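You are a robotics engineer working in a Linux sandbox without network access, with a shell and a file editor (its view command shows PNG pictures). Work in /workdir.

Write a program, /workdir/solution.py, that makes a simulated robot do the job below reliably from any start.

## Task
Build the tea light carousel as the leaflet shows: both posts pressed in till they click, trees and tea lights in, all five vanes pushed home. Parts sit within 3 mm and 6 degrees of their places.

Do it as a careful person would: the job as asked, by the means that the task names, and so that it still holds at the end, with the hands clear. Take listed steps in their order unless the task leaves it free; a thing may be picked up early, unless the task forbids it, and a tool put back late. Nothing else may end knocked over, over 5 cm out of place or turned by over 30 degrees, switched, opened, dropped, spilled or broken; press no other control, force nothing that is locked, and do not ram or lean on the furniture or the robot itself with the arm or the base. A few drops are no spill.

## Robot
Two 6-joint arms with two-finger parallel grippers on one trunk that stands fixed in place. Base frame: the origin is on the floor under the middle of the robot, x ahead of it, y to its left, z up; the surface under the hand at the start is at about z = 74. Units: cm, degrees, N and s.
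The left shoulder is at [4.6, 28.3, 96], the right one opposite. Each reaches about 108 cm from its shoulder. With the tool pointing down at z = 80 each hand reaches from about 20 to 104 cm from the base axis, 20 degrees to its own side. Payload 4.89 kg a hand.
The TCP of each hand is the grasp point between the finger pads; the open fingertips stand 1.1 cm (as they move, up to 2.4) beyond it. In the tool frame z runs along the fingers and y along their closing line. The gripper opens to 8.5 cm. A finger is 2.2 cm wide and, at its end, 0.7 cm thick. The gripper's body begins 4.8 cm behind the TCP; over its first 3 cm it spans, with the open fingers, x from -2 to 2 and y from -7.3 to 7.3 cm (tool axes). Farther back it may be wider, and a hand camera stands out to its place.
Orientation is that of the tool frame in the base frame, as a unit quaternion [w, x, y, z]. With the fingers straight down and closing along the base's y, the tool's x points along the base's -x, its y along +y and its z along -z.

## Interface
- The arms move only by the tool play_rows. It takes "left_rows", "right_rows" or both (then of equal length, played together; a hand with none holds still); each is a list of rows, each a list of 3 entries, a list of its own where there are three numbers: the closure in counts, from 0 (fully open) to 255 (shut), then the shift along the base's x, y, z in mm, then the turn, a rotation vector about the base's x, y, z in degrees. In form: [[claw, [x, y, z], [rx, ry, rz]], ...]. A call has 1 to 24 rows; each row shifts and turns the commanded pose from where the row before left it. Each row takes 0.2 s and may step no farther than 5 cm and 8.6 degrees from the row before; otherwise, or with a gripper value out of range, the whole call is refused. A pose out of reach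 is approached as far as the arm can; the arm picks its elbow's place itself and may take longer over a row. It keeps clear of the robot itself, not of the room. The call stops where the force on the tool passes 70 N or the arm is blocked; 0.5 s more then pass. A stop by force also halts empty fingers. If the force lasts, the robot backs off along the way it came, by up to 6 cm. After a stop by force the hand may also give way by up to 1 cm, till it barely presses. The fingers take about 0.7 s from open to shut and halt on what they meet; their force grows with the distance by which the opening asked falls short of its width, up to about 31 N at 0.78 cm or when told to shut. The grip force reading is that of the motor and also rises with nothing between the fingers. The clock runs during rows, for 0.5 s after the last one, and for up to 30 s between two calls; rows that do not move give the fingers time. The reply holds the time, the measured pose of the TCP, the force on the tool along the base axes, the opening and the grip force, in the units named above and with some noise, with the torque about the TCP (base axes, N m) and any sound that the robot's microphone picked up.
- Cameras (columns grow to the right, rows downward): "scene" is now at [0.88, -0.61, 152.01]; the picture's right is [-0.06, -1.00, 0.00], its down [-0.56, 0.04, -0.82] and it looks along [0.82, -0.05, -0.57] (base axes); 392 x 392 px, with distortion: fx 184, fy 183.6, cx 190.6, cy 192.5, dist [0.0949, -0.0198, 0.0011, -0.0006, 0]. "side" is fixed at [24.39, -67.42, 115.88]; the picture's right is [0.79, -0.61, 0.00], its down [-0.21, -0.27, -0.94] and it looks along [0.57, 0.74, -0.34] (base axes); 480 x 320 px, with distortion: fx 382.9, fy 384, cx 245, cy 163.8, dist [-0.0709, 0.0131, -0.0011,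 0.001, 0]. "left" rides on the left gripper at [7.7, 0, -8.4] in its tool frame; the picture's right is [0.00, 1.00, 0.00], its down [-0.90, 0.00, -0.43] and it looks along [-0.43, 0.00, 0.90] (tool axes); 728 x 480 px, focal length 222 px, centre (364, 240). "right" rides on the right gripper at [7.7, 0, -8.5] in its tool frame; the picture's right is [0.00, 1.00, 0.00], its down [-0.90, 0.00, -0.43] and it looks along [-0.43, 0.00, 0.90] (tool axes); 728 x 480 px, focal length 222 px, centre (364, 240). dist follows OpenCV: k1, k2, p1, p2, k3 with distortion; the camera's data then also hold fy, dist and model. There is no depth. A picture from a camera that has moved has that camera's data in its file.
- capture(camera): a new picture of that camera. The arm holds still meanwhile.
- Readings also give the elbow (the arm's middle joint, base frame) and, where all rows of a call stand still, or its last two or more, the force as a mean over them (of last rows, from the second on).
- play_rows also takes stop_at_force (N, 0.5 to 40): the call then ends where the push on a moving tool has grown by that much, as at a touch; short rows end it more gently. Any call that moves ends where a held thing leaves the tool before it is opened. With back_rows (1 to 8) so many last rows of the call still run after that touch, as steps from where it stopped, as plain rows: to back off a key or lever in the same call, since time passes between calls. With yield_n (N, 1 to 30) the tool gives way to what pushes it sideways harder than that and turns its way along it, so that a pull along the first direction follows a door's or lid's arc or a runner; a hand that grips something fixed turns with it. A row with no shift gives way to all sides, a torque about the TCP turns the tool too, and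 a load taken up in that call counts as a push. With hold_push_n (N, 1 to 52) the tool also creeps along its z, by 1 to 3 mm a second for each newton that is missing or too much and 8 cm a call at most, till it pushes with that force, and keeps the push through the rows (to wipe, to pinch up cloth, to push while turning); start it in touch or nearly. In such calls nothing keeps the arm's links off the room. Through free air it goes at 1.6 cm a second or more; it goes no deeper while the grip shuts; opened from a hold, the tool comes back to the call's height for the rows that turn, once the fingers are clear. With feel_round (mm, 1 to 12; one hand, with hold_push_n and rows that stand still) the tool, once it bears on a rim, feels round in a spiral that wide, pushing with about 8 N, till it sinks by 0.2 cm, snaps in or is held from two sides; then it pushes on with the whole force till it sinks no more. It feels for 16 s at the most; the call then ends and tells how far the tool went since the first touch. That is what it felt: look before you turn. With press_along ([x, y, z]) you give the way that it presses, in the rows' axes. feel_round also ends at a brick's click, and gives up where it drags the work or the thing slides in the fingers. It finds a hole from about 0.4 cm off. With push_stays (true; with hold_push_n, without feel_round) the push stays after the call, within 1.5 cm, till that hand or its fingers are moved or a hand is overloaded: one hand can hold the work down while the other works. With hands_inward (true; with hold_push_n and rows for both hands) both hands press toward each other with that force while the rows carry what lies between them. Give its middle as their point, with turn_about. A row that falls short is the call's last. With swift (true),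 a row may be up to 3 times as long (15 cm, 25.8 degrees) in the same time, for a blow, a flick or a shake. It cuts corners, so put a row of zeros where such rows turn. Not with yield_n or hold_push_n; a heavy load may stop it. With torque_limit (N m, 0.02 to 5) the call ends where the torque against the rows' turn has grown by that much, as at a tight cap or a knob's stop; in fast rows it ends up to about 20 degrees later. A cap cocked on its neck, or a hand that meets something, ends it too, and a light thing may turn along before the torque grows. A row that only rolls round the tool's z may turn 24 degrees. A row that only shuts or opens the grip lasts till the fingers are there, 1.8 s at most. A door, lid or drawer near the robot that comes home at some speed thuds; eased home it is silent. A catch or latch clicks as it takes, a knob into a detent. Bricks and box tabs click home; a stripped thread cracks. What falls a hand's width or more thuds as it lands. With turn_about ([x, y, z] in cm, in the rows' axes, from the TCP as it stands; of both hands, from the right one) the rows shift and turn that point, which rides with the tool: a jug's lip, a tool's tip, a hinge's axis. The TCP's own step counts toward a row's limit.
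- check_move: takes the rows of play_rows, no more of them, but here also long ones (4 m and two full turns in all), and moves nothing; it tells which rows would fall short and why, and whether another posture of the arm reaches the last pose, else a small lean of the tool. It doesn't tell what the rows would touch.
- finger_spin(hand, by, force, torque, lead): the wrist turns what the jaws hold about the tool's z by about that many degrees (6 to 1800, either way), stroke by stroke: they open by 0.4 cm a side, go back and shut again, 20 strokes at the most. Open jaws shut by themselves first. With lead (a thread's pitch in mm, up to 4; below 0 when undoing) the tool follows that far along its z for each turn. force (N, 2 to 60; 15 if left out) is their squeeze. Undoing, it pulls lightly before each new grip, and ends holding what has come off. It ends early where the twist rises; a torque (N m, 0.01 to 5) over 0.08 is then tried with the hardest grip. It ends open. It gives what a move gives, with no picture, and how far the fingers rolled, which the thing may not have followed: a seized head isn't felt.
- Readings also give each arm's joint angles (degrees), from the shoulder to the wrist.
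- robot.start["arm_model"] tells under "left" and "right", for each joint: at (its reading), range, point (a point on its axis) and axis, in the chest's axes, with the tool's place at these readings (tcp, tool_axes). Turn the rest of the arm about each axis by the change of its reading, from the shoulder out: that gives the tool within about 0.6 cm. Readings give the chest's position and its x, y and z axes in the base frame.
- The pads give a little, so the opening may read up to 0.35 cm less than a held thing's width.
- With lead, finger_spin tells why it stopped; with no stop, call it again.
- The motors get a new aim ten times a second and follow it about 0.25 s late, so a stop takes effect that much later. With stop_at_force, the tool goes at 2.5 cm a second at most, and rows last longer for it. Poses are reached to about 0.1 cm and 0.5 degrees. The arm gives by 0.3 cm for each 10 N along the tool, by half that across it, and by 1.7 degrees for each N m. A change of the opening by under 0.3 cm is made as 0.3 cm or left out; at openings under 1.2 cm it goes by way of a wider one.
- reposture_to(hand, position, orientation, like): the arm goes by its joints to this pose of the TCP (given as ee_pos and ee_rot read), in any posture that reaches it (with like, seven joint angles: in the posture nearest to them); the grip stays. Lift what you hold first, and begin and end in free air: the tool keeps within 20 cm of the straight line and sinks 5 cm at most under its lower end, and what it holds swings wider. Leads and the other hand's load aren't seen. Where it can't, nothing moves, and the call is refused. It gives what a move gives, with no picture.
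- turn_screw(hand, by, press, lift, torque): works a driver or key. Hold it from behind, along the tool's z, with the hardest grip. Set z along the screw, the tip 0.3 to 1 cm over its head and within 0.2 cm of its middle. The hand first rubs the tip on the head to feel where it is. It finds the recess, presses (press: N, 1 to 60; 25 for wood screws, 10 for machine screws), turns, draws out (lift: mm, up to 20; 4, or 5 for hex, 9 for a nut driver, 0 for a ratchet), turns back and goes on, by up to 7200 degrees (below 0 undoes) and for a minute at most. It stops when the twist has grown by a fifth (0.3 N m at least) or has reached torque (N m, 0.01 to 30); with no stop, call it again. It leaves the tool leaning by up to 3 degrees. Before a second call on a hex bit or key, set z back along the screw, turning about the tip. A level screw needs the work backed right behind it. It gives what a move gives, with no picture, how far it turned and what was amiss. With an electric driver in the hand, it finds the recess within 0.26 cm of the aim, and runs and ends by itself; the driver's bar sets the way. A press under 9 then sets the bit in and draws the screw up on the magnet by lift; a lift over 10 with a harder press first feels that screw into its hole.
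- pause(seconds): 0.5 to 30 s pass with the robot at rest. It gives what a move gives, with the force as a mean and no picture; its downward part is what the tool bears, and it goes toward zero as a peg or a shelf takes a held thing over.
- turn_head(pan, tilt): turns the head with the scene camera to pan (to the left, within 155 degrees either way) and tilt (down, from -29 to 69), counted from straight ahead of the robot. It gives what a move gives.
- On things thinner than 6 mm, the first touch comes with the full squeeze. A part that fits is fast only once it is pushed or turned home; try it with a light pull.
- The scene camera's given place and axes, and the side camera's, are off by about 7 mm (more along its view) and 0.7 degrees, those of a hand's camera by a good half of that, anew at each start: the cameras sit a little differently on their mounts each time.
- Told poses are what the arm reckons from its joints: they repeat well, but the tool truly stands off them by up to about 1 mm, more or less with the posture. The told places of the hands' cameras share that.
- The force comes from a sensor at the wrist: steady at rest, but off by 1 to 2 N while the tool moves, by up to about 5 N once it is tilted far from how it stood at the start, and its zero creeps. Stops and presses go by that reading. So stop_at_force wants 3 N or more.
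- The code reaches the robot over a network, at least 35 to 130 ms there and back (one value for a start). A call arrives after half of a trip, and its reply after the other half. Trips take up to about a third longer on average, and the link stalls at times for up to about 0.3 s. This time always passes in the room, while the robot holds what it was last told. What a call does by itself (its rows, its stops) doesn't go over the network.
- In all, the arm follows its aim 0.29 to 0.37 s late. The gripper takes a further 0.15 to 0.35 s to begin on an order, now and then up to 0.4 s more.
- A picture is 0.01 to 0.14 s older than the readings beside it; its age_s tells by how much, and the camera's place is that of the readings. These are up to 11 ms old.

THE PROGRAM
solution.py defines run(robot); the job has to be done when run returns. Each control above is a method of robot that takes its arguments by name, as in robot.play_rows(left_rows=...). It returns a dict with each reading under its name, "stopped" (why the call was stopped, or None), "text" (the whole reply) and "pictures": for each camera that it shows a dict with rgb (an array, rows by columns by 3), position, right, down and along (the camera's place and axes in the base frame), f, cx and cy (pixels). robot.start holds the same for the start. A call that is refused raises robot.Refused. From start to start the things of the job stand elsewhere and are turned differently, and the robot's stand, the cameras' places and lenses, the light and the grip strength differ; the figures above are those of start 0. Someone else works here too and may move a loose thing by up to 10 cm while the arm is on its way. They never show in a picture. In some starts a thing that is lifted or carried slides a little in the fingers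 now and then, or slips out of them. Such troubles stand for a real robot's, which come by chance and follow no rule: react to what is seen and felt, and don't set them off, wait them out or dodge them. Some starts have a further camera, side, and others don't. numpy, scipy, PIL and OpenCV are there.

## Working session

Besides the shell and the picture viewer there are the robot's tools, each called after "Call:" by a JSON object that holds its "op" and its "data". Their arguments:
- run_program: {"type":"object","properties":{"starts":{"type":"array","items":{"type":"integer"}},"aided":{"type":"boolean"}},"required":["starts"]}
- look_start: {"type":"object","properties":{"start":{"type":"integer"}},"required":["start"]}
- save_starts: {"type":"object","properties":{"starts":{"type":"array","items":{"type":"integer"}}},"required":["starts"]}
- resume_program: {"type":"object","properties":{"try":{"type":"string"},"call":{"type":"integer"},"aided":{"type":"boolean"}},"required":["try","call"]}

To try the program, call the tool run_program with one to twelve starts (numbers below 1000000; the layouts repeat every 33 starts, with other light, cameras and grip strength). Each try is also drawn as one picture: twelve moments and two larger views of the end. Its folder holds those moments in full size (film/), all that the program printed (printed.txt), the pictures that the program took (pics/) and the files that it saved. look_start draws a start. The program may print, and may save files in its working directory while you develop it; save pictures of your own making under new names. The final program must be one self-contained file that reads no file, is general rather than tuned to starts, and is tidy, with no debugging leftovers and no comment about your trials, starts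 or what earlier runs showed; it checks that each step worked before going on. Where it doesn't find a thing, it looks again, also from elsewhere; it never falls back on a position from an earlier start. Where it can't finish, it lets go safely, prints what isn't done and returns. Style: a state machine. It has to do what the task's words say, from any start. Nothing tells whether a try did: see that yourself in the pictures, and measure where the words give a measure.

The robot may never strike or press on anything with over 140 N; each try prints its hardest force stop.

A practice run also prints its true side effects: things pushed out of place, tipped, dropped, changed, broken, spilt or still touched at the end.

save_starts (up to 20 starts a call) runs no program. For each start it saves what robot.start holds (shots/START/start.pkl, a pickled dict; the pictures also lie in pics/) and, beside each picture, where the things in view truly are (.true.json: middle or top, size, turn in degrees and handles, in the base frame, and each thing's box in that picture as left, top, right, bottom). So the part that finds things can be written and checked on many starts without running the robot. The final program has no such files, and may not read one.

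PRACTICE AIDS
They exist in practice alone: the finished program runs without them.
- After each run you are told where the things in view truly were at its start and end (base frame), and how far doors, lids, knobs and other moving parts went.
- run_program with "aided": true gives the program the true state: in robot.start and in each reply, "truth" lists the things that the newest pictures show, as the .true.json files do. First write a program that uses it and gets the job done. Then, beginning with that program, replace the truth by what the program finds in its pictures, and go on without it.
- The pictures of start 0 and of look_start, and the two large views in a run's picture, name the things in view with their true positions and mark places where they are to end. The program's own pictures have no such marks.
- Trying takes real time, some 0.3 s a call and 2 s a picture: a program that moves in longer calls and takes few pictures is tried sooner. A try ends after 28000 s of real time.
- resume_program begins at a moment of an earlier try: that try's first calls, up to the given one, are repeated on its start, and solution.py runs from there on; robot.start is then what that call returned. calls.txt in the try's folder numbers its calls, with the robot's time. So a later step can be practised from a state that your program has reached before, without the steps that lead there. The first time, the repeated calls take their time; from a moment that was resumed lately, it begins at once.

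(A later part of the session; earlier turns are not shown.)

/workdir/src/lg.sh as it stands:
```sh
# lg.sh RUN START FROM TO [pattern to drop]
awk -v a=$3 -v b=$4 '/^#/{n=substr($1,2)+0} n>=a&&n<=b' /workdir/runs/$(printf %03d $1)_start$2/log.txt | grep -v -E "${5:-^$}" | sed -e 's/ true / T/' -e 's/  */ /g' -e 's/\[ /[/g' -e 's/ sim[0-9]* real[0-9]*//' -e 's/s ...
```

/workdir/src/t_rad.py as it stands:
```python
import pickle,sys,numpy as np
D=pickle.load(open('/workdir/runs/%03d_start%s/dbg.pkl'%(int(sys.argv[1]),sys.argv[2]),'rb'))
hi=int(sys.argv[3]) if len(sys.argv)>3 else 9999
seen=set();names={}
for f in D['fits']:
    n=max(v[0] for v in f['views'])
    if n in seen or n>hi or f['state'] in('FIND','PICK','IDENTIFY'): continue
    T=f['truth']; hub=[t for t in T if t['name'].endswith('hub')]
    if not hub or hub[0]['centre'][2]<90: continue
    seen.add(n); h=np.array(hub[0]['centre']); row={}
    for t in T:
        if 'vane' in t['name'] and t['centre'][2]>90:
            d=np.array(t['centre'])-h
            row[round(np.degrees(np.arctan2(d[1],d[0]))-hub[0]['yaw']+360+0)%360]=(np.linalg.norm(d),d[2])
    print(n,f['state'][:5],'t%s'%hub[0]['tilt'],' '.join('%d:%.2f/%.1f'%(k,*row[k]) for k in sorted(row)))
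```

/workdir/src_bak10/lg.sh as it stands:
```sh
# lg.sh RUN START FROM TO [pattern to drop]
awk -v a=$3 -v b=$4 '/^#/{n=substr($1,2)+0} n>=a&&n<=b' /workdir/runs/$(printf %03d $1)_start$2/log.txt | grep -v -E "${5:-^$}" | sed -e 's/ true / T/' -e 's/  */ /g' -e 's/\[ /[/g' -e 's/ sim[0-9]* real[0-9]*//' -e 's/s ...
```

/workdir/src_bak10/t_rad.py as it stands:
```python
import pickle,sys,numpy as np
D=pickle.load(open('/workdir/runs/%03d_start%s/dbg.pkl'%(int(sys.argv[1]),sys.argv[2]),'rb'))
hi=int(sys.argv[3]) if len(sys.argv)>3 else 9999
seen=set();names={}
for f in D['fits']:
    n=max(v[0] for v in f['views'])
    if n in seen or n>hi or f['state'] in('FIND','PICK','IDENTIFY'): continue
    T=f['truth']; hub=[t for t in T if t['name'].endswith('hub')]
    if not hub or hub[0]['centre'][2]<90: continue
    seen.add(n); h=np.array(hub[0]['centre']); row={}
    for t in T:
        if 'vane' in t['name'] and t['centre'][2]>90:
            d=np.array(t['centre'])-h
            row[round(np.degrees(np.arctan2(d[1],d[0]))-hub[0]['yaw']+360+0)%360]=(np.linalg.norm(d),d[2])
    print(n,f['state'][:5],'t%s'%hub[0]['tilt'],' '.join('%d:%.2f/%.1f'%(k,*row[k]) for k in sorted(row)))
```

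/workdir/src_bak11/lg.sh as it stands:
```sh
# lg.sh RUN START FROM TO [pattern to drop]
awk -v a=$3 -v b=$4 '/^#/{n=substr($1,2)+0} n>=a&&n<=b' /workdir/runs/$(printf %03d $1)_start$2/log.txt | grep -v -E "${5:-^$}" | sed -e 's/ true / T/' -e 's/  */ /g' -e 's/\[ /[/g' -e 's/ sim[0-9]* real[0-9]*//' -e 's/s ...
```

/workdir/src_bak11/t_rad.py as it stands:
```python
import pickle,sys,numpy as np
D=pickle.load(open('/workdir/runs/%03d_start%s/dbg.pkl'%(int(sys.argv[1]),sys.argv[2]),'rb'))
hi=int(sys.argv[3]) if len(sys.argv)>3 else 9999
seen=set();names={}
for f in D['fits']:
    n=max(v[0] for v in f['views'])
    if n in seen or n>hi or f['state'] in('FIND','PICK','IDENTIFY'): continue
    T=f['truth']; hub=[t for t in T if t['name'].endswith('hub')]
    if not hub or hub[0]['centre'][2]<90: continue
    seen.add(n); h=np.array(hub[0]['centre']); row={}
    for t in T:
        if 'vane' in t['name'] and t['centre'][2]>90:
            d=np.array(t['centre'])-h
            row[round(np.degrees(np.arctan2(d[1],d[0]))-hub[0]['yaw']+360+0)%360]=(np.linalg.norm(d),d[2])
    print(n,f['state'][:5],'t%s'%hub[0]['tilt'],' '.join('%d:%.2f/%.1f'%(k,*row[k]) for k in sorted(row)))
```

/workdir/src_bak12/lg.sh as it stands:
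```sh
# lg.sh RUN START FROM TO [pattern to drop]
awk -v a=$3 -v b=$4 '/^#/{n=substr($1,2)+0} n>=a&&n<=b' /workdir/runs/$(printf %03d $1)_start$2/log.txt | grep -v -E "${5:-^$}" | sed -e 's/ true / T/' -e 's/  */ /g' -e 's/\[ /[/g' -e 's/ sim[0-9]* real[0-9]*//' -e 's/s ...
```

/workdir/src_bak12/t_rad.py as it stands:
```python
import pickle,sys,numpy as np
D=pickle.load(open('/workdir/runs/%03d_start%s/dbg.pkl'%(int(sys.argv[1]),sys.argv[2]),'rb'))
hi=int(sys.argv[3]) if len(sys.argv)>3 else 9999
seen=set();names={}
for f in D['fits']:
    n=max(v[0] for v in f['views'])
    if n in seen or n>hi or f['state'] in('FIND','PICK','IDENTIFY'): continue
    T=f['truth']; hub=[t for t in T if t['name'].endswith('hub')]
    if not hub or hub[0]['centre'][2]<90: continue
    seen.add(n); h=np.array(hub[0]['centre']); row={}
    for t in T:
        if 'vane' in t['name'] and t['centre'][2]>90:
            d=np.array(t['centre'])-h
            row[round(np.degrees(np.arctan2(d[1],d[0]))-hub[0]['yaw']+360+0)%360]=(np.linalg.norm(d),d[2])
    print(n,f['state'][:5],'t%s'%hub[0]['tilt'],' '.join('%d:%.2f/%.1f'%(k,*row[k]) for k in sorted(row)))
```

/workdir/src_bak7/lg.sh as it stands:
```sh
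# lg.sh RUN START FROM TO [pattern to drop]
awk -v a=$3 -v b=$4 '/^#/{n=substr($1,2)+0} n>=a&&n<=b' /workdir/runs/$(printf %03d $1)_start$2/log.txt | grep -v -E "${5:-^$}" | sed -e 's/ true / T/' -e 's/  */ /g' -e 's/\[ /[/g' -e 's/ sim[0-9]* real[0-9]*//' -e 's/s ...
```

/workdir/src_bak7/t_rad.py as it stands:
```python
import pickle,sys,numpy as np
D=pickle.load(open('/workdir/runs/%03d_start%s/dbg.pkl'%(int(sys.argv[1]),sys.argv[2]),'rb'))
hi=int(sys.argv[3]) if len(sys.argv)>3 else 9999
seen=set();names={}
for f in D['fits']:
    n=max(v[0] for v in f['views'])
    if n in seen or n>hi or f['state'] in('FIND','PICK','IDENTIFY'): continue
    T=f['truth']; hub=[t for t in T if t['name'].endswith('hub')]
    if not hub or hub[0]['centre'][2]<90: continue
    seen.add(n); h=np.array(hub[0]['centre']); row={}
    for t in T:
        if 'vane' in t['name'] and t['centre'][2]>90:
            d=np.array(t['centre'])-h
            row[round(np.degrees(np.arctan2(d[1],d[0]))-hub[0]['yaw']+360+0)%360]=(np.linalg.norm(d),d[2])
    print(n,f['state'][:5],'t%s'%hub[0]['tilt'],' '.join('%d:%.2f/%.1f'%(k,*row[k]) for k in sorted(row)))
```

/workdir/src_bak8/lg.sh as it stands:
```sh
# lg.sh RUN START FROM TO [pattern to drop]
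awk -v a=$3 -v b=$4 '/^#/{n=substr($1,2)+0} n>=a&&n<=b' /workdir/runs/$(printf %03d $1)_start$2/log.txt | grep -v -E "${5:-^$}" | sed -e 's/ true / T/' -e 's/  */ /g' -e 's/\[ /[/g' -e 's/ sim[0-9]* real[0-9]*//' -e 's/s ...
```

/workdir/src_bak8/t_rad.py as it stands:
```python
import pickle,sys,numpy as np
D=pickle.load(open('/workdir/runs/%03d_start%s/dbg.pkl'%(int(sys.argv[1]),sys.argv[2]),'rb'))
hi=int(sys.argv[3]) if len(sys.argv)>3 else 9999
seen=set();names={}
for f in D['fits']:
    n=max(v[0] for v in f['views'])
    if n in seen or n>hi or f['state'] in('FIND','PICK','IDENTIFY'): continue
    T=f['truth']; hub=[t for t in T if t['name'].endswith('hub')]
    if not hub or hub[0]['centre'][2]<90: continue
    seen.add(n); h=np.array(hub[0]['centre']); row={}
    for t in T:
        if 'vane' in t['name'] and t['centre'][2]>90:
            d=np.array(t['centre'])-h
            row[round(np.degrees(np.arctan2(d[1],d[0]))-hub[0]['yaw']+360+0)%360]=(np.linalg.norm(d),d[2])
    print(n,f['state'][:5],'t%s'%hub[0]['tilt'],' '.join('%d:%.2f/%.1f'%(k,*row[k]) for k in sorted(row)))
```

```bash
cd /workdir/src; python3 t_rad.py 62 1018 | tail -45; python3 t_rad.py 62 1005 | tail -22
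```

```text
343 ALIGN t0 
352 CHECK t0 
356 AIM t0 
370 ALIGN t0 0:7.84/0.0
403 CHECK t4 0:5.42/-0.4
407 AIM t4 0:5.42/-0.4
420 ALIGN t4 0:5.43/-0.5 71:7.83/-0.2
454 CHECK t5 73:5.36/-0.4 359:5.42/-0.6
458 AIM t5 73:5.36/-0.4 359:5.42/-0.6
472 ALIGN t5 73:5.36/-0.4 144:7.74/0.3 359:5.42/-0.6
505 CHECK t5 71:5.36/-0.6 144:5.33/-0.2 359:5.44/-0.4
509 AIM t5 71:5.36/-0.6 144:5.33/-0.2 359:5.44/-0.4
522 ALIGN t5 71:5.36/-0.6 144:5.33/-0.2 216:7.71/0.6 359:5.44/-0.4
554 CHECK t5 0:5.54/-0.2 71:5.48/-0.7 142:5.31/-0.6 216:5.32/0.1
558 AIM t5 0:5.54/-0.2 71:5.48/-0.7 142:5.31/-0.6 216:5.32/0.1
571 ALIGN t5 0:5.54/-0.2 71:5.48/-0.7 142:5.31/-0.6 216:5.32/0.1 288:7.61/0.7
595 CHECK t0 71:5.47/-0.2 142:5.52/-0.3 214:5.71/-0.3 288:5.38/-0.1 358:5.56/-0.2
599 INSPE t0 71:5.47/-0.2 142:5.52/-0.3 214:5.71/-0.3 288:5.38/-0.1 358:5.56/-0.2
603 INSPE t0 71:5.47/-0.2 142:5.52/-0.3 214:5.71/-0.3 288:5.38/-0.1 358:5.56/-0.2
629 GAUGE t1 71:5.45/-0.3 143:5.57/-0.2 215:5.40/-0.1 287:5.47/-0.2 359:5.59/-0.3
659 GAUGE t2 70:5.44/-0.2 143:5.52/-0.4 216:5.41/-0.3 287:5.54/-0.1 359:5.38/0.0
690 GAUGE t1 71:5.54/-0.2 143:5.33/0.0 214:5.32/-0.2 287:5.44/-0.3 359:5.39/-0.3
696 AIM t1 71:5.54/-0.2 143:5.33/0.0 214:5.32/-0.2 287:5.44/-0.3 359:5.39/-0.3
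714 CHECK t0 71:5.51/-0.2 143:5.51/-0.2 217:5.38/-0.2 287:5.57/-0.3 359:5.41/-0.2
718 INSPE t0 71:5.51/-0.2 143:5.51/-0.2 217:5.38/-0.2 287:5.57/-0.3 359:5.41/-0.2
722 INSPE t0 71:5.51/-0.2 143:5.51/-0.2 217:5.38/-0.2 287:5.57/-0.3 359:5.41/-0.2
748 GAUGE t2 0:5.47/-0.2 71:5.52/-0.4 143:5.52/-0.4 216:5.41/-0.2 288:5.36/0.0
775 GAUGE t1 70:5.41/-0.1 142:5.50/-0.2 215:5.42/-0.3 287:5.42/-0.3 359:5.42/-0.2
800 GAUGE t2 70:5.41/-0.1 144:5.31/0.0 215:5.32/-0.3 287:5.42/-0.4 359:5.49/-0.3
805 AIM t2 70:5.41/-0.1 144:5.31/0.0 215:5.32/-0.3 287:5.42/-0.4 359:5.49/-0.3
822 CHECK t3 145:5.38/0.2 287:5.57/-0.5 359:5.77/-0.7
826 INSPE t3 145:5.38/0.2 287:5.57/-0.5 359:5.77/-0.7
830 INSPE t3 145:5.38/0.2 287:5.57/-0.5 359:5.77/-0.7
834 INSPE t3 145:5.38/0.2 287:5.57/-0.5 359:5.77/-0.7
838 INSPE t3 145:5.38/0.2 287:5.57/-0.5 359:5.77/-0.7
842 INSPE t3 145:5.38/0.2 287:5.57/-0.5 359:5.77/-0.7
846 INSPE t3 145:5.38/0.2 287:5.57/-0.5 359:5.77/-0.7
896 GAUGE t2 144:5.51/0.0 285:5.91/-0.7 357:6.08/-0.7
918 GAUGE t2 144:5.51/-0.1 285:5.92/-0.7 357:6.03/-0.6
922 AIM t2 144:5.51/-0.1 285:5.92/-0.7 357:6.03/-0.6
941 CHECK t1 0:5.41/-0.2 143:5.56/-0.2 286:5.99/-0.6
964 GAUGE t1 142:5.46/-0.1 287:5.90/-0.4 359:5.41/-0.3
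992 GAUGE t4 143:5.56/0.2 288:5.37/-0.5 359:5.50/-0.6
1008 SHOVE t4 143:5.56/0.1 288:5.37/-0.5 359:5.49/-0.5
616 INSPE t0 71:5.44/-0.2 143:5.40/-0.2 216:5.38/-0.1 287:5.50/-0.2 359:5.47/-0.2
620 INSPE t0 71:5.44/-0.2 143:5.40/-0.2 216:5.38/-0.1 287:5.50/-0.2 359:5.47/-0.2
649 GAUGE t2 70:5.49/-0.4 142:5.41/-0.3 215:5.35/-0.1 288:5.33/0.0 359:5.50/-0.2
656 AIM t2 70:5.49/-0.4 142:5.41/-0.3 215:5.35/-0.1 288:5.33/0.0 359:5.50/-0.2
673 CHECK t0 71:5.51/-0.3 145:5.38/-0.1 215:5.42/-0.2 287:5.41/-0.2 359:5.52/-0.3
677 INSPE t0 71:5.51/-0.3 145:5.38/-0.1 215:5.42/-0.2 287:5.41/-0.2 359:5.52/-0.3
681 INSPE t0 71:5.51/-0.3 145:5.38/-0.1 215:5.42/-0.2 287:5.41/-0.2 359:5.52/-0.3
706 GAUGE t2 0:5.41/0.0 71:5.60/-0.1 143:5.38/-0.3 215:5.32/-0.4 288:5.36/-0.2
728 GAUGE t1 0:5.41/-0.1 71:5.40/0.0 143:5.38/-0.2 216:5.40/-0.4 289:5.49/-0.2
764 GAUGE t2 71:5.41/-0.3 143:5.44/-0.2 216:5.41/0.0 287:5.50/-0.2 358:5.38/-0.3
771 AIM t2 71:5.41/-0.3 143:5.44/-0.2 216:5.41/0.0 287:5.50/-0.2 358:5.38/-0.3
790 CHECK t0 72:5.50/-0.1 142:5.63/-0.2 215:5.33/-0.2 288:5.54/-0.3 359:5.71/-0.3
794 INSPE t0 72:5.50/-0.1 142:5.63/-0.2 215:5.33/-0.2 288:5.54/-0.3 359:5.71/-0.3
798 INSPE t0 72:5.50/-0.1 142:5.63/-0.2 215:5.33/-0.2 288:5.54/-0.3 359:5.71/-0.3
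830 GAUGE t2 71:5.47/-0.1 143:5.30/0.0 216:5.36/-0.2 288:5.61/-0.4 358:5.71/-0.4
860 GAUGE t0 70:5.51/-0.2 142:5.36/-0.2 216:5.36/-0.2 288:5.51/-0.3 359:5.40/-0.2
883 GAUGE t2 73:5.35/0.0 143:5.36/-0.2 215:5.40/-0.4 288:5.58/-0.4 359:5.40/-0.2
889 AIM t2 73:5.35/0.0 143:5.36/-0.2 215:5.40/-0.4 288:5.58/-0.4 359:5.40/-0.2
907 CHECK t0 1:5.38/-0.1 71:5.42/-0.2 143:5.33/-0.2 215:5.42/-0.2 287:5.61/-0.3
912 INSPE t0 1:5.38/-0.1 71:5.42/-0.2 143:5.33/-0.2 215:5.42/-0.2 287:5.61/-0.3
916 INSPE t0 1:5.38/-0.1 71:5.42/-0.2 143:5.33/-0.2 215:5.42/-0.2 287:5.61/-0.3
941 GAUGE t1 0:5.38/-0.1 71:5.37/-0.3 143:5.39/-0.3 215:5.44/-0.2 287:5.40/-0.1
```

```bash
cd /workdir/src; bash lg.sh 62 1018 690 712 'best vane' 200; echo; bash lg.sh 62 1018 796 822 'best vane' 200
```

```text
#690 CENTRE_HUB #692 AIM  f259 best base+3 v[694, 696] s0.76 [83.86 -0.09 76.29] t0.2 y-0 d[-0.06 0.04 -0.01] r0.1 T[83.9 0. 76.4] t0 y-90.0
 f260 best hub+5 v[694, 696] s0.70 [84.16 0.08 93.24] t1.7 y132 d[0.04 0.05 -0.07] r0.1 T[84.2 0.1 93.4] t1 y60.0
#696 PICK  f261 fit vane v[698] s0.79 [84.55 -5.28 93.16] t28.8 y-86 d[0.01 0.02 0. ] r0.2 T[84.6 -5.2 93.2] t29 y-86.0
 f262 fit vane v[698] s0.79 [84.55 -5.28 93.16] t28.8 y-86 d[0.01 0.02 0. ] r0.2 T[84.6 -5.2 93.2] t29 y-86.0
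#700 TURN_HUB  #701 r 24 [89.93, -3.57, 94.71] [0.0, 1.7, 1.7] w 3.6 
 #702 r 4 [90.26, -2.98, 94.71] [0.1, 2.1, 1.52] w 3.6 
 #703 r 3 [90.15, -3.0, 94.74] [0.47, 2.01, 0.27] w 3.6 
 #704 r 3 [90.04, -2.93, 94.75] [0.64, 1.77, 0.37] w 3.6 
 #705 r 3 [89.91, -2.93, 94.71] [0.58, 1.83, 1.59] w 3.6 
 #706 r 3 [89.85, -2.86, 94.72] [2.17, 1.05, 1.27] w 3.6 
 #707 r 5 [90.22, -2.94, 94.73] [0.1, 2.5, 0.9] w 3.6 
#707 RELEASE #710 CHECK  f263 best base+3 v[712, 714] s0.67 [83.83 -0.02 76.23] t0.2 y-0 d[-0.04 0.06 -0.06] r0.1 T[83.9 0. 76.4] t0 y-90.0
 f264 best hub+5 v[712, 714] s0.64 [83.91 -0.1 93.23] t0.6 y-164 d[0.08 -0.08 0.04] r1.5 T[84. -0.1 93.4] t0 y125.0
 f265 fit vane v[712, 714] s0.83 [89.03 -1.78 93.11] t30.1 y-18 d[0.1 0.19 0.13] r3.7 T[89.1 -1.8 93.2] t30 y-18.0
 f266 settle vane v[712, 714] s0.83 [89.03 -1.79 93.13] t29.3 y-17 d[0.1 0.18 0.14] r4.0 T[89.1 -1.8 93.2] t30 y-18.0
 !!! SETBACK in CHECK 1

#796 GAUGE  f315 best base+3 v[798, 800] s0.74 [83.9 -0.12 76.24] t0.2 y-0 d[-0.02 0.01 -0.1 ] r0.3 T[83.9 0. 76.4] t0 y-90.0
 f316 best hub+5 v[798, 800] s0.69 [84.09 0.21 93.28] t1.8 y-159 d[-0.05 0.22 0.06] r1.6 T[84.2 0.2 93.4] t2 y129.0
 f322 fit hub v[798, 800] s0.55 [84.12 0.16 93.22] t1.8 y-159 d[0.03 -0.05 -0.06] r0.0 T[84.2 0.2 93.4] t2 y129.0
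 f328 fit hub v[798, 800] s0.54 [84.12 0.16 93.21] t1.8 y-159 d[0. -0. -0.] r0.0 T[84.2 0.2 93.4] t2 y129.0
#800 CENTRE_HUB #800 AIM  f329 best base+3 v[802, 805] s0.78 [83.89 -0.08 76.26] t0.2 y-0 d[-0.01 0.04 0.02] r0.2 T[83.9 0. 76.4] t0 y-90.0
 f330 best hub+5 v[802, 805] s0.74 [84.12 0.18 93.21] t1.7 y-159 d[0.01 -0.03 -0.02] r0.3 T[84.2 0.2 93.4] t2 y129.0
#805 PICK  f331 fit vane v[807] s0.75 [84.41 -5.11 93.28] t29.1 y-86 d[-0.02 0.02 -0.02] r0.4 T[84.5 -5.1 93.4] t29 y-86.0
 f332 fit vane v[807] s0.75 [84.41 -5.11 93.28] t29.1 y-86 d[-0.02 0.02 -0.02] r0.4 T[84.5 -5.1 93.4] t29 y-86.0
#809 TURN_HUB  #810 r 24 [89.64, -3.93, 94.66] [-0.1, 2.0, -0.4] w 3.6 
 #811 r 5 [90.15, -2.96, 94.66] [0.35, 2.16, 0.38] w 3.6 heard: thud, thud
 #812 r 3 [90.06, -2.99, 94.66] [0.57, 2.35, 0.38] w 3.6 
 #813 r 3 [89.93, -2.89, 94.66] [0.9, 2.23, 0.18] w 3.6 
 #814 r 3 [89.85, -2.9, 94.65] [1.97, 1.96, 1.33] w 3.6 
 #815 r 4 [90.08, -2.98, 94.59] [0.7, 2.6, 2.4] w 3.6 
#815 RELEASE #818 CHECK  f333 best base+3 v[820, 822] s0.72 [83.75 -0.02 76.18] t0.2 y-0 d[-0.14 0.06 -0.08] r0.2 T[83.9 0. 76.4] t0 y-90.0
 f334 best hub+5 v[820, 822] s0.43 [83.67 0.14 93.14] t5.2 y-90 d[-0.09 0.16 0. ] r5.2 T[83.7 0.1 93.4] t3 y-163.0
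 f335 fit vane v[820, 822] s0.80 [88.76 -1.61 93.39] t29.0 y-18 d[0.02 -0.01 -0. ] r2.0 T[88.8 -1.6 93.6] t30 y-17.0
 f336 settle vane v[820, 822] s0.80 [88.75 -1.64 93.43] t29.3 y-17 d[0.02 -0.04 0.04] r2.9 T[88.8 -1.6 93.6] t30 y-17.0
 !!! SETBACK in CHECK 2
#822 CHOOSE  plan right vane [88.74 -1.6 93.39] -> [84.87 -0.25 93.25] cost 0.1 pitch 6
#822 INSPECT  f337 best base+3 v[824, 826] s0.81 [83.83 -0.04 76.26] t0.2 y-0 d[0.08 -0.03 0.08] r0.2 
 f338 best turntable+2 v[824, 826] s0.83 [83.84 -0.07 78.5 ] t0.2 y91 d[0.03 -0.02 -0.01] r1.0 T[83.9 0. 78.6] t0 y-90.0
 f339 fit tree v[824, 826] s0.87 [83.9 -2.93 80.46] t0.5 y91 d[0.01 0.03 -0.03] r0.3 T[83.9 -2.9 80.5] t0 y-45.0
 f340 fit tree v[824, 826] s0.87 [83.78 2.81 80.49] t0.3 y91 d[-0.01 -0.02 0.01] r0.4 T[83.8 2.8 80.5] t0 y46.0
 f341 fit light v[824, 826] s0.71 [76.89 -0.06 78.03] t0.2 y-0 d[-0.04 -0.03 -0. ] r0.0 T[76.9 0. 77.7] t0 y137.0
 f342 fit light v[824, 826] s0.75 [90.76 -0.01 77.99] t0.2 y-0 d[0.02 0.04 -0. ] r0.0 T[90.7 0. 77.7] t0 y-173.0
 f343 best base+3 v[828, 830] s0.73 [83.77 -0.05 76.28] t0.2 y-0 d[-0.06 -0.01 0.02] r0.0 T[83.9 0. 76.4] t0 y-90.0
 f344 best hub+5 v[828, 830] s0.53 [83.65 0.17 93.23] t4.5 y-90 d[-0.03 0.07 -0.01] r3.2 T[83.7 0.1 93.4] t3 y-163.0
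 f350 fit hub v[828, 830] s0.64 [83.63 0.03 93.26] t4.5 y-90 d[-0.02 -0.14 0.03] r0.0 T[83.7 0.1 93.4] t3 y-163.0
 f356 fit hub v[828, 830] s0.64 [83.63 0.02 93.27] t4.5 y-90 d[-0. -0.01 0.01] r0.0 T[83.7 0.1 93.4] t3 y-163.0
 f357 best base+3 v[832, 834] s0.77 [83.99 -0.08 76.31] t0.2 y-2 d[0.22 -0.03 0.03] r1.6 T[83.9 0. 76.4] t0 y-90.0
 f358 best hub+5 v[832, 834] s0.62 [83.64 0. 93.27] t4.6 y-90 d[-0.22 0.01 -0.02] r1.6 T[83.7 0.1 93.4] t3 y-163.0
 f359 fit vane v[832, 834] s0.21 [83.53 -5.28 92.98] t35.3 y-92 d[0. 0.08 -0.11] r1.3 T[88.8 -1.6 93.6] t30 y-17.0
 f360 settle vane v[832, 834] s0.33 [83.61 -5.8 92.04] t28.0 y-81 d[-0.1 0.02 -0.91] r12.2 T[88.8 -1.6 93.6] t30 y-17.0
 f361 best base+3 v[836, 838] s0.80 [83.78 -0.07 76.27] t0.2 y0 d[-0.22 0.01 -0.04] r1.6 T[83.9 0. 76.4] t0 y-90.0
 f362 best hub+5 v[836, 838] s0.63 [83.63 0.02 93.24] t4.6 y-90 d[0.22 0.02 0.01] r1.7 T[83.7 0.1 93.4] t3 y-163.0
 f363 fit vane v[836, 838] s0.23 [83.63 -5.31 92.89] t33.7 y-90 d[0.11 0.03 -0.16] r2.9 T[88.8 -1.6 93.6] t30 y-17.0
 f364 settle vane v[836, 838] s0.34 [83.41 -6.1 92.36] t39.5 y-81 d[-0.3 -0.3 -0.56] r11.1 T[78.2 -1.5 92.7] t33 y-165.0
 f365 best base+3 v[840, 842] s0.69 [83.75 -0.03 76.25] t0.1 y-0 d[-0.02 0.04 -0.02] r0.3 T[83.9 0. 76.4] t0 y-90.0
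 f366 best hub+4 v[840, 842] s0.68 [83.62 0.01 93.27] t4.5 y-90 d[0.02 -0.05 0.04] r0.5 T[83.7 0.1 93.4] t3 y-163.0
 f367 best hub v[840, 842] s0.67 [83.63 0.02 93.24] t3.9 y-90 d[0.01 0. -0.02] r1.4 T[83.7 0.1 93.4] t3 y-163.0
 f368 fit vane v[840, 842] s0.20 [86.89 4.12 93.08] t26.8 y51 d[-0. -0.16 -0.07] r1.3 T[88.8 -1.6 93.6] t30 y-17.0
 f369 settle vane v[840, 842] s0.42 [86.7 4.03 92.32] t60.1 y58 d[-0.25 -0.27 -0.95] r32.5 T[88.8 -1.6 93.6] t30 y-17.0
 f370 best base+3 v[844, 846] s0.66 [83.76 -0.06 76.26] t0.1 y-0 d[0.01 -0.03 0.01] r0.1 T[83.9 0. 76.4] t0 y-90.0
 f371 best hub+4 v[844, 846] s0.67 [83.62 0.01 93.27] t4.6 y-90 d[-0.01 0.03 0.02] r1.5 T[83.7 0.1 93.4] t3 y-163.0
 f372 best hub v[844, 846] s0.57 [83.63 0.01 93.25] t4.6 y-90 d[0. -0.01 -0.02] r0.2 T[83.7 0.1 93.4] t3 y-163.0
 f373 fit vane v[844, 846] s0.27 [86.68 4.38 93.2 ] t25.1 y54 d[-0.2 0.11 -0.09] r2.5 T[80.6 4.7 92.9] t29 y123.0
 f374 settle vane v[844, 846] s0.31 [86.91 4.22 91.97] t39.5 y65 d[-0.03 -0.08 -1.44] r15.8 T[88.8 -1.6 93.6] t30 y-17.0
```

```bash
cd /workdir/runs/062_start1018; sed -n 805,819p calls.txt | cut -c1-330; python3 -c "
import cv2,numpy as np,glob
fs=['v805.png']+[f for f in sorted(glob.glob('v8[012]*.png')) if 805<int(f[1:4])<=822]
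print(fs)
im=[cv2.imread(f) for f in fs[:4]]
cv2.imwrite('/tmp/m.png',np.vstack([np.hstack(im[:2]),np.hstack((im+im)[2:4])]))
"
```

```text
805 1613.5 s capture
806 1621.2 s play_rows
807 1621.3 s capture
808 1624.3 s play_rows
809 1626.1 s play_rows
810 1631.6 s play_rows
811 1633.5 s play_rows
812 1634.8 s play_rows
813 1636.1 s play_rows
814 1637.4 s play_rows
815 1639.0 s play_rows
816 1639.9 s play_rows
817 1641.4 s play_rows
818 1643.3 s play_rows
819 1644.9 s play_rows
['v805.png', 'v807.png', 'v820.png', 'v822.png']
```

View /tmp/m.png

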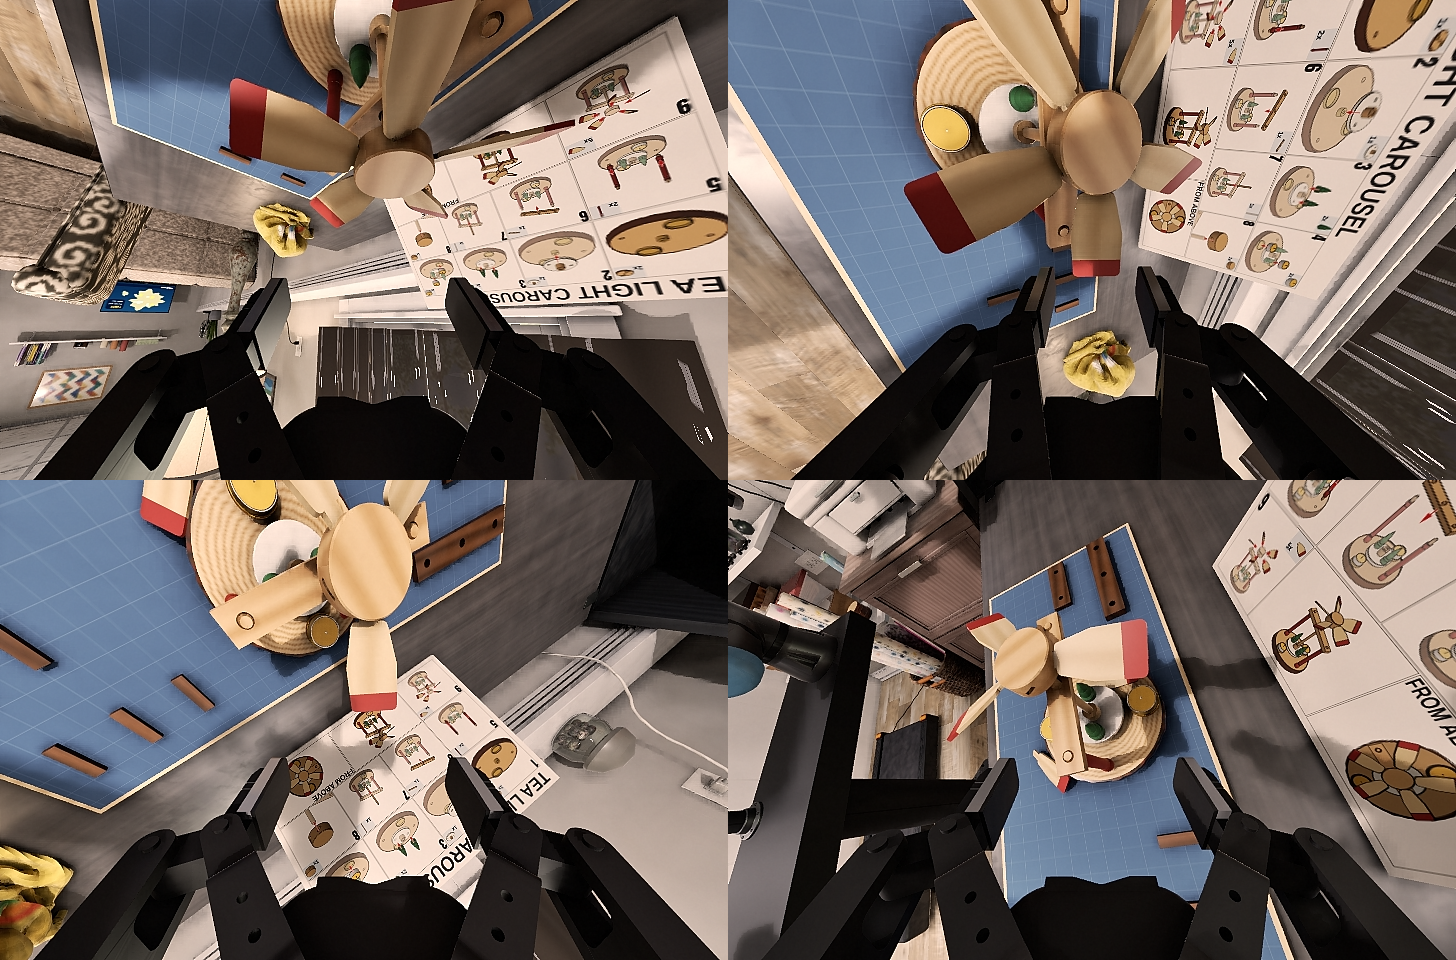

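```bash
cd /workdir/src; grep -n "def gripper_balls" -B14 -A32 *.py | grep -v "^[tx]" | cut -d- -f3- | cut -c1-170; sed -n 205,262p b_shapes.py; grep -n "def distance" -A14 b_shapes.py
```

```text
def gripper_bars(width):
    """One half of the gripper as bars: two (y, z) ends, half the width along x and half the thickness."""
    y, tip = width / 2, fingertip(width)
    knuckle = (5.4 + 0.1 * width, -6.1 - 0.3 * width)
    return [((y + 0.37, tip), (y + 0.37, tip - 3.8), PAD_HALF, 0.37),
            ((y + 0.55, tip - 1.0), (y + 1.15, tip - 4.6), 1.0, 0.45),
            ((y + 0.3, tip - 4.5), (y + 3.1, tip - 5.2), 1.0, 0.65),
            ((y + 0.9, tip - 3.9), (1.32, -7.75), 1.9, 0.65),
            ((y + 2.4, tip - 4.5), knuckle, 1.4, 0.75),
            ((1.3, -5.1), (1.3, -9.0), 1.8, 1.3)]


b_shapes.py:275:def gripper_balls(width):
    """Balls (x, y, z, radius) in the tool frame that stand for the hand with its camera; the pads' corners come first."""
    balls = [(x, side * (width / 2 + y), fingertip(width), 0) for x in (-PAD_HALF, PAD_HALF) for y in (0, 0.72) for side in (-1, 1)]
    for a, b, half, thick in gripper_bars(width):
        a, b = np.array(a), np.array(b)
        a = a + unit(b - a) * min(thick, 0.6)
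        for s in np.linspace(0, 1, 1 + int(np.linalg.norm(b - a) / (1.9 * thick))):
            y, z = a + s * (b - a)
            for x in np.linspace(-1, 1, 2 + (half > 2.2 * thick)) * (half - 0.8 * thick):
                balls += [(x, y, z, thick), (x, -y, z, thick)]
    balls += [(0, 0, z, 4.0) for z in (-11.0, -13.5, -16.0, -18.5)] + [(0, 0, -21.0, 4.3), (0, 0, -24.5, 5.2)]
    balls += [(0, y, -8.6, 2.0) for y in (-3.8, 3.8)] + [(5.4, 0, -11.0, 1.4), (-4.0, 0, -11.5, 1.2)]
    balls += [(8.25 + 0.9 * x, y, -9.55 + 0.43 * x, 1.55) for x in (-1.0, 1.0) for y in (-1.0, 1.0)]
    return np.array(balls)


def behind_gripper(eye, points, width, margin=0.12):
    """Which points the gripper hides from eye, all in the tool frame."""
    hidden = np.zeros(len(points), bool)
    for a, b, half, thick in gripper_bars(width):
        for side in (-1, 1):
            a3, b3 = np.array([0, side * a[0], a[1]]), np.array([0, side * b[0], b[1]])
            along = unit(b3 - a3)
            axes = np.array([[1, 0, 0], np.cross(along, [1, 0, 0]), along])
            size = np.array([half, thick, np.linalg.norm(b3 - a3) / 2]) + margin
            start, way = axes @ (eye - (a3 + b3) / 2), (points - eye) @ axes.T + 1e-9
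            enter, leave = (-np.sign(way) * size - start) / way, (np.sign(way) * size - start) / way
            hidden |= enter.max(1) < np.minimum(leave.min(1), 1)
    return hidden

    return shape.block(0, BRIDGE_THICKNESS, half=(8.7, 1.3))


def spindle_shape():
    top = SPINDLE_LENGTH
    return Shape(0.15, True).lathe([(0.38, 0), (0.48, 0.12), (0.48, top - 0.12), (0.38, top)]).block(0, top, 0.5)


END_FOR_END = frame(turn([180, 0, 0]), SPINDLE_LENGTH * UP)


def slot_frame(index):
    """A slot's mouth in the hub's frame: x points outward and z is the normal of the vane that it takes."""
    return yawed(72 * index) @ frame(turn([SLOT_SLANT, 0, 0]), (HUB_RADIUS, 0, SLOT_HEIGHT))


def hub_shape():
    r, h = HUB_RADIUS, HUB_HEIGHT
    shape = Shape(0.16).lathe([(r - 0.09, 0), (r, 0.09), (r, h - 0.09), (r - 0.09, h)]).block(0, h, r)
    corners = np.array([(-0.62, -0.16), (0.62, -0.16), (0.62, 0.16), (-0.62, 0.16)])
    for index in range(5):
        slot = slot_frame(index)
        for a, b in zip(corners, np.roll(corners, -1, 0)):
            count = int(np.linalg.norm(b - a) / 0.07)
            flat = a + np.outer((np.arange(count) + 0.5) / count, b - a)
            points = carry(slot, np.column_stack([0 * flat[:, 0], flat]))
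            points -= np.outer(r - np.sqrt(2 * r * r - np.sum(points[:, :2] ** 2, 1)), slot[:3, 0])
            normal = unit(points * [1, 1, 0])
            inward = slot[:3, :3] @ [0, a[1] - b[1], b[0] - a[0]]
            shape.add(points, np.gradient(points, axis=0), normal, normal, inward, HOLE)
    return shape


def vane_shape():
    """Origin in the middle of the tab's end; x runs along the blade."""
    half = [(0, 0.47), (0.2, 0.6), (TAB, 0.6), (TAB, 0.93), (TAB + 0.25, 1.18), (4.47, 1.8), (7.95, 1.79), (VANE_LENGTH, 1.59)]
    shape = Shape(0.12).prism([(x, -y) for x, y in half] + half[::-1], -0.15, 0.15)
    shape.line((6.6, -1.5, 0.15), (6.6, 1.5, 0.15), UP, UP, (1, 0, 0), PAINT)
    shape.block(-0.15, 0.15, half=(0.75, 0.6), at=(0.75, 0)).block(-0.15, 0.15, half=(0.75, 1.4), at=(2.2, 0))
    return shape.block(-0.15, 0.15, half=(2.62, 1.8), at=(5.58, 0))


SHAPES = {"board": Shape(1.0).block(-MAT_RISE, 0, half=MAT_HALF + BOARD_RIM),
          "base": base_shape(), "turntable": turntable_shape(), "tree": tree_shape(), "light": light_shape(),
          "post": post_shape(), "bridge": bridge_shape(), "spindle": spindle_shape(), "hub": hub_shape(),
          "vane": vane_shape()}


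# --------------------------------------------------------------------------- the gripper

PAD_HALF = 1.1


def fingertip(width):
    """How far the fingertips stand beyond the TCP."""
    return np.sqrt(5.75 ** 2 - (width / 2 - 0.57) ** 2) - 3.32


79:    def distance(self, points):
80-        """Signed distance of points from the blocks."""
81-        gap = np.abs(points[..., None, :] - self.blocks[:, :3]) - self.blocks[:, 3:6]
82-        side = np.hypot(np.maximum(gap[..., 0], 0), np.maximum(gap[..., 1], 0)) - self.blocks[:, 6]
83-        side += np.minimum(np.maximum(gap[..., 0], gap[..., 1]), 0)
84-        outside = np.hypot(np.maximum(side, 0), np.maximum(gap[..., 2], 0))
85-        return (outside + np.minimum(np.maximum(side, gap[..., 2]), 0)).min(-1)
86-
87-    @cached_property
88-    def balls(self):
89-        """Balls (x, y, z, radius) that together stand for the blocks."""
90-        balls = []
91-        for x, y, z, hx, hy, hz, radius in self.blocks:
92-            r = min(max(radius, min(hx, hy)), hz, 1.0)
93-            spans = [np.linspace(-h, h, 1 + int(np.ceil(2 * h / 0.9))) for h in np.maximum([hx + radius - r, hy + radius - r, hz - r], 0)]
```

```bash
cd /workdir/src; sed -n 1,215p f_arm.py
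```

```text
# --------------------------------------------------------------------------- the arm

FULL_WIDTH = 8.5
LINK_RADIUS = 5.2
ROUTE_GAP = 1.6            # wanted between the arm and anything else, away from a route's ends
ROUTE_HEIGHT = 8.0         # wanted between the TCP and the mat, away from a route's ends
LIGHT_PUSH = 1.2           # the loose base stands firm against this force at the hub
PARK = np.array([44.0, 44.0, 104.0])


class Setback(Exception):
    """A step went wrong in a way that calls for a fresh look."""


class Dropped(Setback):
    """The part has left the fingers."""


class Arm:
    """One arm: its moves, its fingers and its camera."""

    def __init__(self, robot, hand, room):
        self.robot, self.hand, self.room = robot, hand, room
        self.side = 1 if hand == "left" else -1
        self.kinematics = Kinematics(robot.start, hand)
        self.eye = Eye()
        self.reading = robot.start
        self.aim = self.pose
        self.claw = 0
        self.held = None
        self.in_hand = self.as_gripped = None
        self.clicked = self.cornered = False
        self.bias = np.array([0.02, 0.0])    # how far beyond and beside its seat a part has to be aimed

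    @property
    def pose(self):
        w, x, y, z = self.reading[self.hand + "_ee_rot"]
        return frame(Rotation.from_quat([x, y, z, w]).as_matrix(), self.reading[self.hand + "_ee_pos"])

    @property
    def width(self):
        return self.reading[self.hand + "_width"]

    @property
    def force(self):
        return np.array(self.reading.get(self.hand + "_mean force", self.reading[self.hand + "_force"]))

    def play(self, poses, still=0, touch=None):
        """Plays a row for each pose. Tells whether the tool got there without the touch that was looked out for."""
        poses = list(poses)
        poses += [poses[-1] if poses else self.aim] * still
        options = {"stop_at_force": touch} if touch else {}
        for first in range(0, len(poses), 24):
            chain = [self.aim] + poses[first:first + 24]
            rows = [[self.claw, (10 * (B[:3, 3] - A[:3, 3])).tolist(), turn_of(B[:3, :3] @ A[:3, :3].T).tolist()]
                    for A, B in zip(chain, chain[1:])]
            self.reading = self.robot.play_rows(**{self.hand + "_rows": rows}, **options)
            self.aim = chain[-1]
            self.clicked |= any(row.startswith("heard") and ("snap" in row or "click" in row) for row in self.reading["text"].splitlines())
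            stopped = self.reading["stopped"]
            if stopped or apart(self.aim, self.pose)[0] > 2.5:
                way = unit(chain[-1][:3, 3] - chain[0][:3, 3])
                self.aim = shifted(self.aim, way * (way @ (self.pose - self.aim)[:3, 3])) if touch else self.pose
            if self.held and ("left the tool" in (stopped or "") or self.width < HOLDS[self.held.kind].least):
                raise Dropped(f"the {self.held.kind} slipped out of the fingers")
            if stopped and not touch:
                raise Setback(stopped)
            if stopped:
                return False
        return True

    def arrive(self, poses, touch=None):
        """Like play, for poses that end in free air: it makes sure that the tool stands at the last one."""
        for _ in range(3):
            if not self.play(poses, still=2, touch=touch):
                return False
            distance, angle = apart(poses[-1], self.pose)
            if distance < 0.14 and angle < 0.8:
                self.aim = blend(self.aim, self.pose, 0.3)
                break
            self.aim = self.pose
            poses = line(self.aim, poses[-1], 1.0)
        if distance > 0.5 or angle > 2.5:
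            raise Setback("the arm did not get where it was sent")
        return True

    def slide(self, goal, step=1.0):
        self.arrive(line(self.aim, goal, step))

    def feel(self, goal, step, touch):
        """Moves straight toward goal; tells whether it got there without meeting anything."""
        return self.play(line(self.aim, goal, step), touch=touch)

    def probe(self, goal, step, rest, limit=LIGHT_PUSH):
        """Moves toward goal till a light resistance is met; the force is weighed against rest after each step."""
        way = unit((goal - self.aim)[:3, 3])
        for pose in line(self.aim, goal, step):
            if (rest - self.force) @ way < limit:
                self.play([pose], still=2)

    def relax(self):
        """Stops pushing on what the tool bears on."""
        self.play(line(self.aim, self.pose, 0.5))

    def set_fingers(self, width):
        self.claw = int(np.clip(round((FULL_WIDTH - width) * 30), 0, 255))

    def grip(self, width):
        self.set_fingers(width)
        self.play([], still=2)

    def picture(self):
        return View(self.robot.capture(camera=self.hand)["pictures"][self.hand], self.eye, self.width)

    def judge(self, poses, width, skip=(), load=None):
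        """For tool poses: the postures, the margin of reach, and the gap to each obstacle; load is the held part, if it counts."""
        balls = gripper_balls(width)
        balls[:, 3] += np.where(balls[:, 2] < fingertip(width) - 3.5, 0.4, 0)
        if load:
            skip = [*skip, load]
            balls = np.vstack([balls, np.column_stack([carry(self.in_hand, load.shape.balls[:, :3]), load.shape.balls[:, 3]])])
        q, reach = self.kinematics.solve(poses)
        joints = self.kinematics.place(q)[1]
        links = np.concatenate([joints, (joints[..., 1:, :] + joints[..., :-1, :]) / 2], -2)
        centres = np.concatenate([balls[:, :3] @ np.swapaxes(poses[..., :3, :3], -1, -2) + poses[..., None, :3, 3], links], -2)
        radii = np.concatenate([balls[:, 3], np.full(links.shape[-2], LINK_RADIUS)])
        other_hand = np.linalg.norm(centres[..., :2] - PARK[:2] * [1, -self.side], axis=-1) - radii - 16
        return q, np.minimum(reach, other_hand.min(-1)), self.room.gaps(centres, radii, skip)

    def leg(self, A, B):
        """Poses from A to B with the TCP on the straight line and the wrist's joints turning evenly."""
        distance, angle = apart(A, B)
        (a, b), _ = self.kinematics.solve(np.array([A, B]))
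        if angle < 20 and abs(a[5] - b[5]) < 120:
            return np.array(line(A, B, 1.0))
        shares = np.linspace(0, 1, 2 + int(max(distance, np.abs(b - a)[[0, 3, 4, 5]].sum() / 3.5)))[1:, None]
        poses = self.kinematics.place(a + shares * (b - a))[0]
        poses[:, :3, 3] = A[:3, 3] + shares * (B[:3, 3] - A[:3, 3])
        poses[-1] = B
        return poses

    def route(self, goal, width):
        """The shortest of some simple ways to goal that keeps clear of everything, as legs of poses with their reach and gaps."""
        ends = np.array([self.aim, goal])
        _, end_reach, end_gaps = self.judge(ends, width, load=self.held)
        end_gaps = np.minimum(0.7 * end_gaps, end_gaps - 0.1)
        gates = []
        for end in ends:
            home = unit((self.kinematics.shoulder - end[:3, 3]) * [1, 1, 0])
            offsets = [rise * UP + back * home for rise, back in
                       ((0, 0), (2, 0), (4, 0), (8, 0), (14, 0), (21, 0), (4, 4), (9, 7), (16, 10), (23, 12), (1, 8), (4, 16), (0, 24))]
            gates.append([shifted(end, offset) for offset in offsets + [-6 * end[:3, 2], -12 * end[:3, 2]]])
        judged = {}

        def clear_leg(key, A, B, roomy):
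            if key not in judged:
                poses = self.leg(A, B)
                judged[key] = poses, *self.judge(poses, width, load=self.held)[1:]
            poses, reach, gaps = judged[key]
            away = np.linalg.norm(poses[:, None, :3, 3] - ends[:, :3, 3], axis=2)
            wanted = np.minimum((end_gaps[:, None] + 0.2 * roomy * away).min(2), ROUTE_GAP if roomy else ROUTE_GAP / 2)
            lowest = np.minimum((ends[:, 2, 3] - 0.5 + 0.4 * away).min(1), self.room.mat + ROUTE_HEIGHT)
            return np.all(gaps >= wanted) and np.all(poses[:, 2, 3] > lowest) and reach.min() > min(0.1, end_reach.min() - 0.1)

        def length(pair):
            stops = np.array([ends[0], gates[0][pair[0]], gates[1][pair[1]], ends[1]])[:, :3, 3]
            return np.linalg.norm(np.diff(stops, axis=0), axis=1).sum()

        for roomy in (True, False):    # if need be, the first and last legs may pass closer to things
            for i, j in sorted(np.ndindex(len(gates[0]), len(gates[1])), key=length):
                legs = [((i, None), ends[0], gates[0][i], roomy)] * (i > 0) + [((None, j), gates[1][j], ends[1], roomy)] * (j > 0)
                if all(clear_leg(*leg) for leg in legs + [((i, j), gates[0][i], gates[1][j], True)]):
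                    return [judged[key] for key in ((i, None), (i, j), (None, j)) if key in judged]
        return None

    def travel(self, goal):
        """Goes to goal by a clear route, slowly where it is close to something. Tells whether there is a route."""
        legs = self.route(goal, self.width if self.held else max(self.width, FULL_WIDTH - self.claw / 30))
        self.cornered = not legs
        if not legs:
            return False
        rows, last = [], self.aim
        for poses, _, gaps in legs:
            steps = np.clip(1.3 * gaps.min(0), 1.0, 3.2 if self.held else 4.6)
            for pose, following, step in zip(poses, poses[1:], steps):
                distance, angle = apart(last, following)
                if distance > step or angle > 8.4:
                    rows += line(last, pose, 4.9, 8.5)
                    last = pose
            rows += line(last, poses[-1], 4.9, 8.5) + [poses[-1]]
            last = poses[-1]
        self.arrive(rows[:-1])
        return True

    def edge_out(self):
        """Works the hand out of a tight spot, step by step toward more room, reach and height; tells whether it moved."""
        poses, steps = [self.aim], lattice(*[(0.0, -1.0, 1.0)] * 3)
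        for _ in range(20):
            tries = np.array([shifted(poses[-1], step) for step in steps])
            _, reach, gaps = self.judge(tries, self.width, load=self.held)
            ease = np.minimum(gaps.min(0), 2.5) + 0.4 * np.minimum(reach, 5.0) + 0.15 * np.minimum(tries[:, 2, 3] - self.room.mat, 22.0)
            if not ease.argmax():
                break
            poses.append(tries[ease.argmax()])
        self.arrive(poses)
        self.cornered = False
        return len(poses) > 1

    def park(self):
        goal = frame(tool_turn(0, 10), PARK * [1, self.side, 1])
        self.set_fingers(FULL_WIDTH)
        if apart(self.aim, goal)[0] > 1.0 and not self.travel(goal):
            raise Setback(f"the {self.hand} arm has no clear way back")
```

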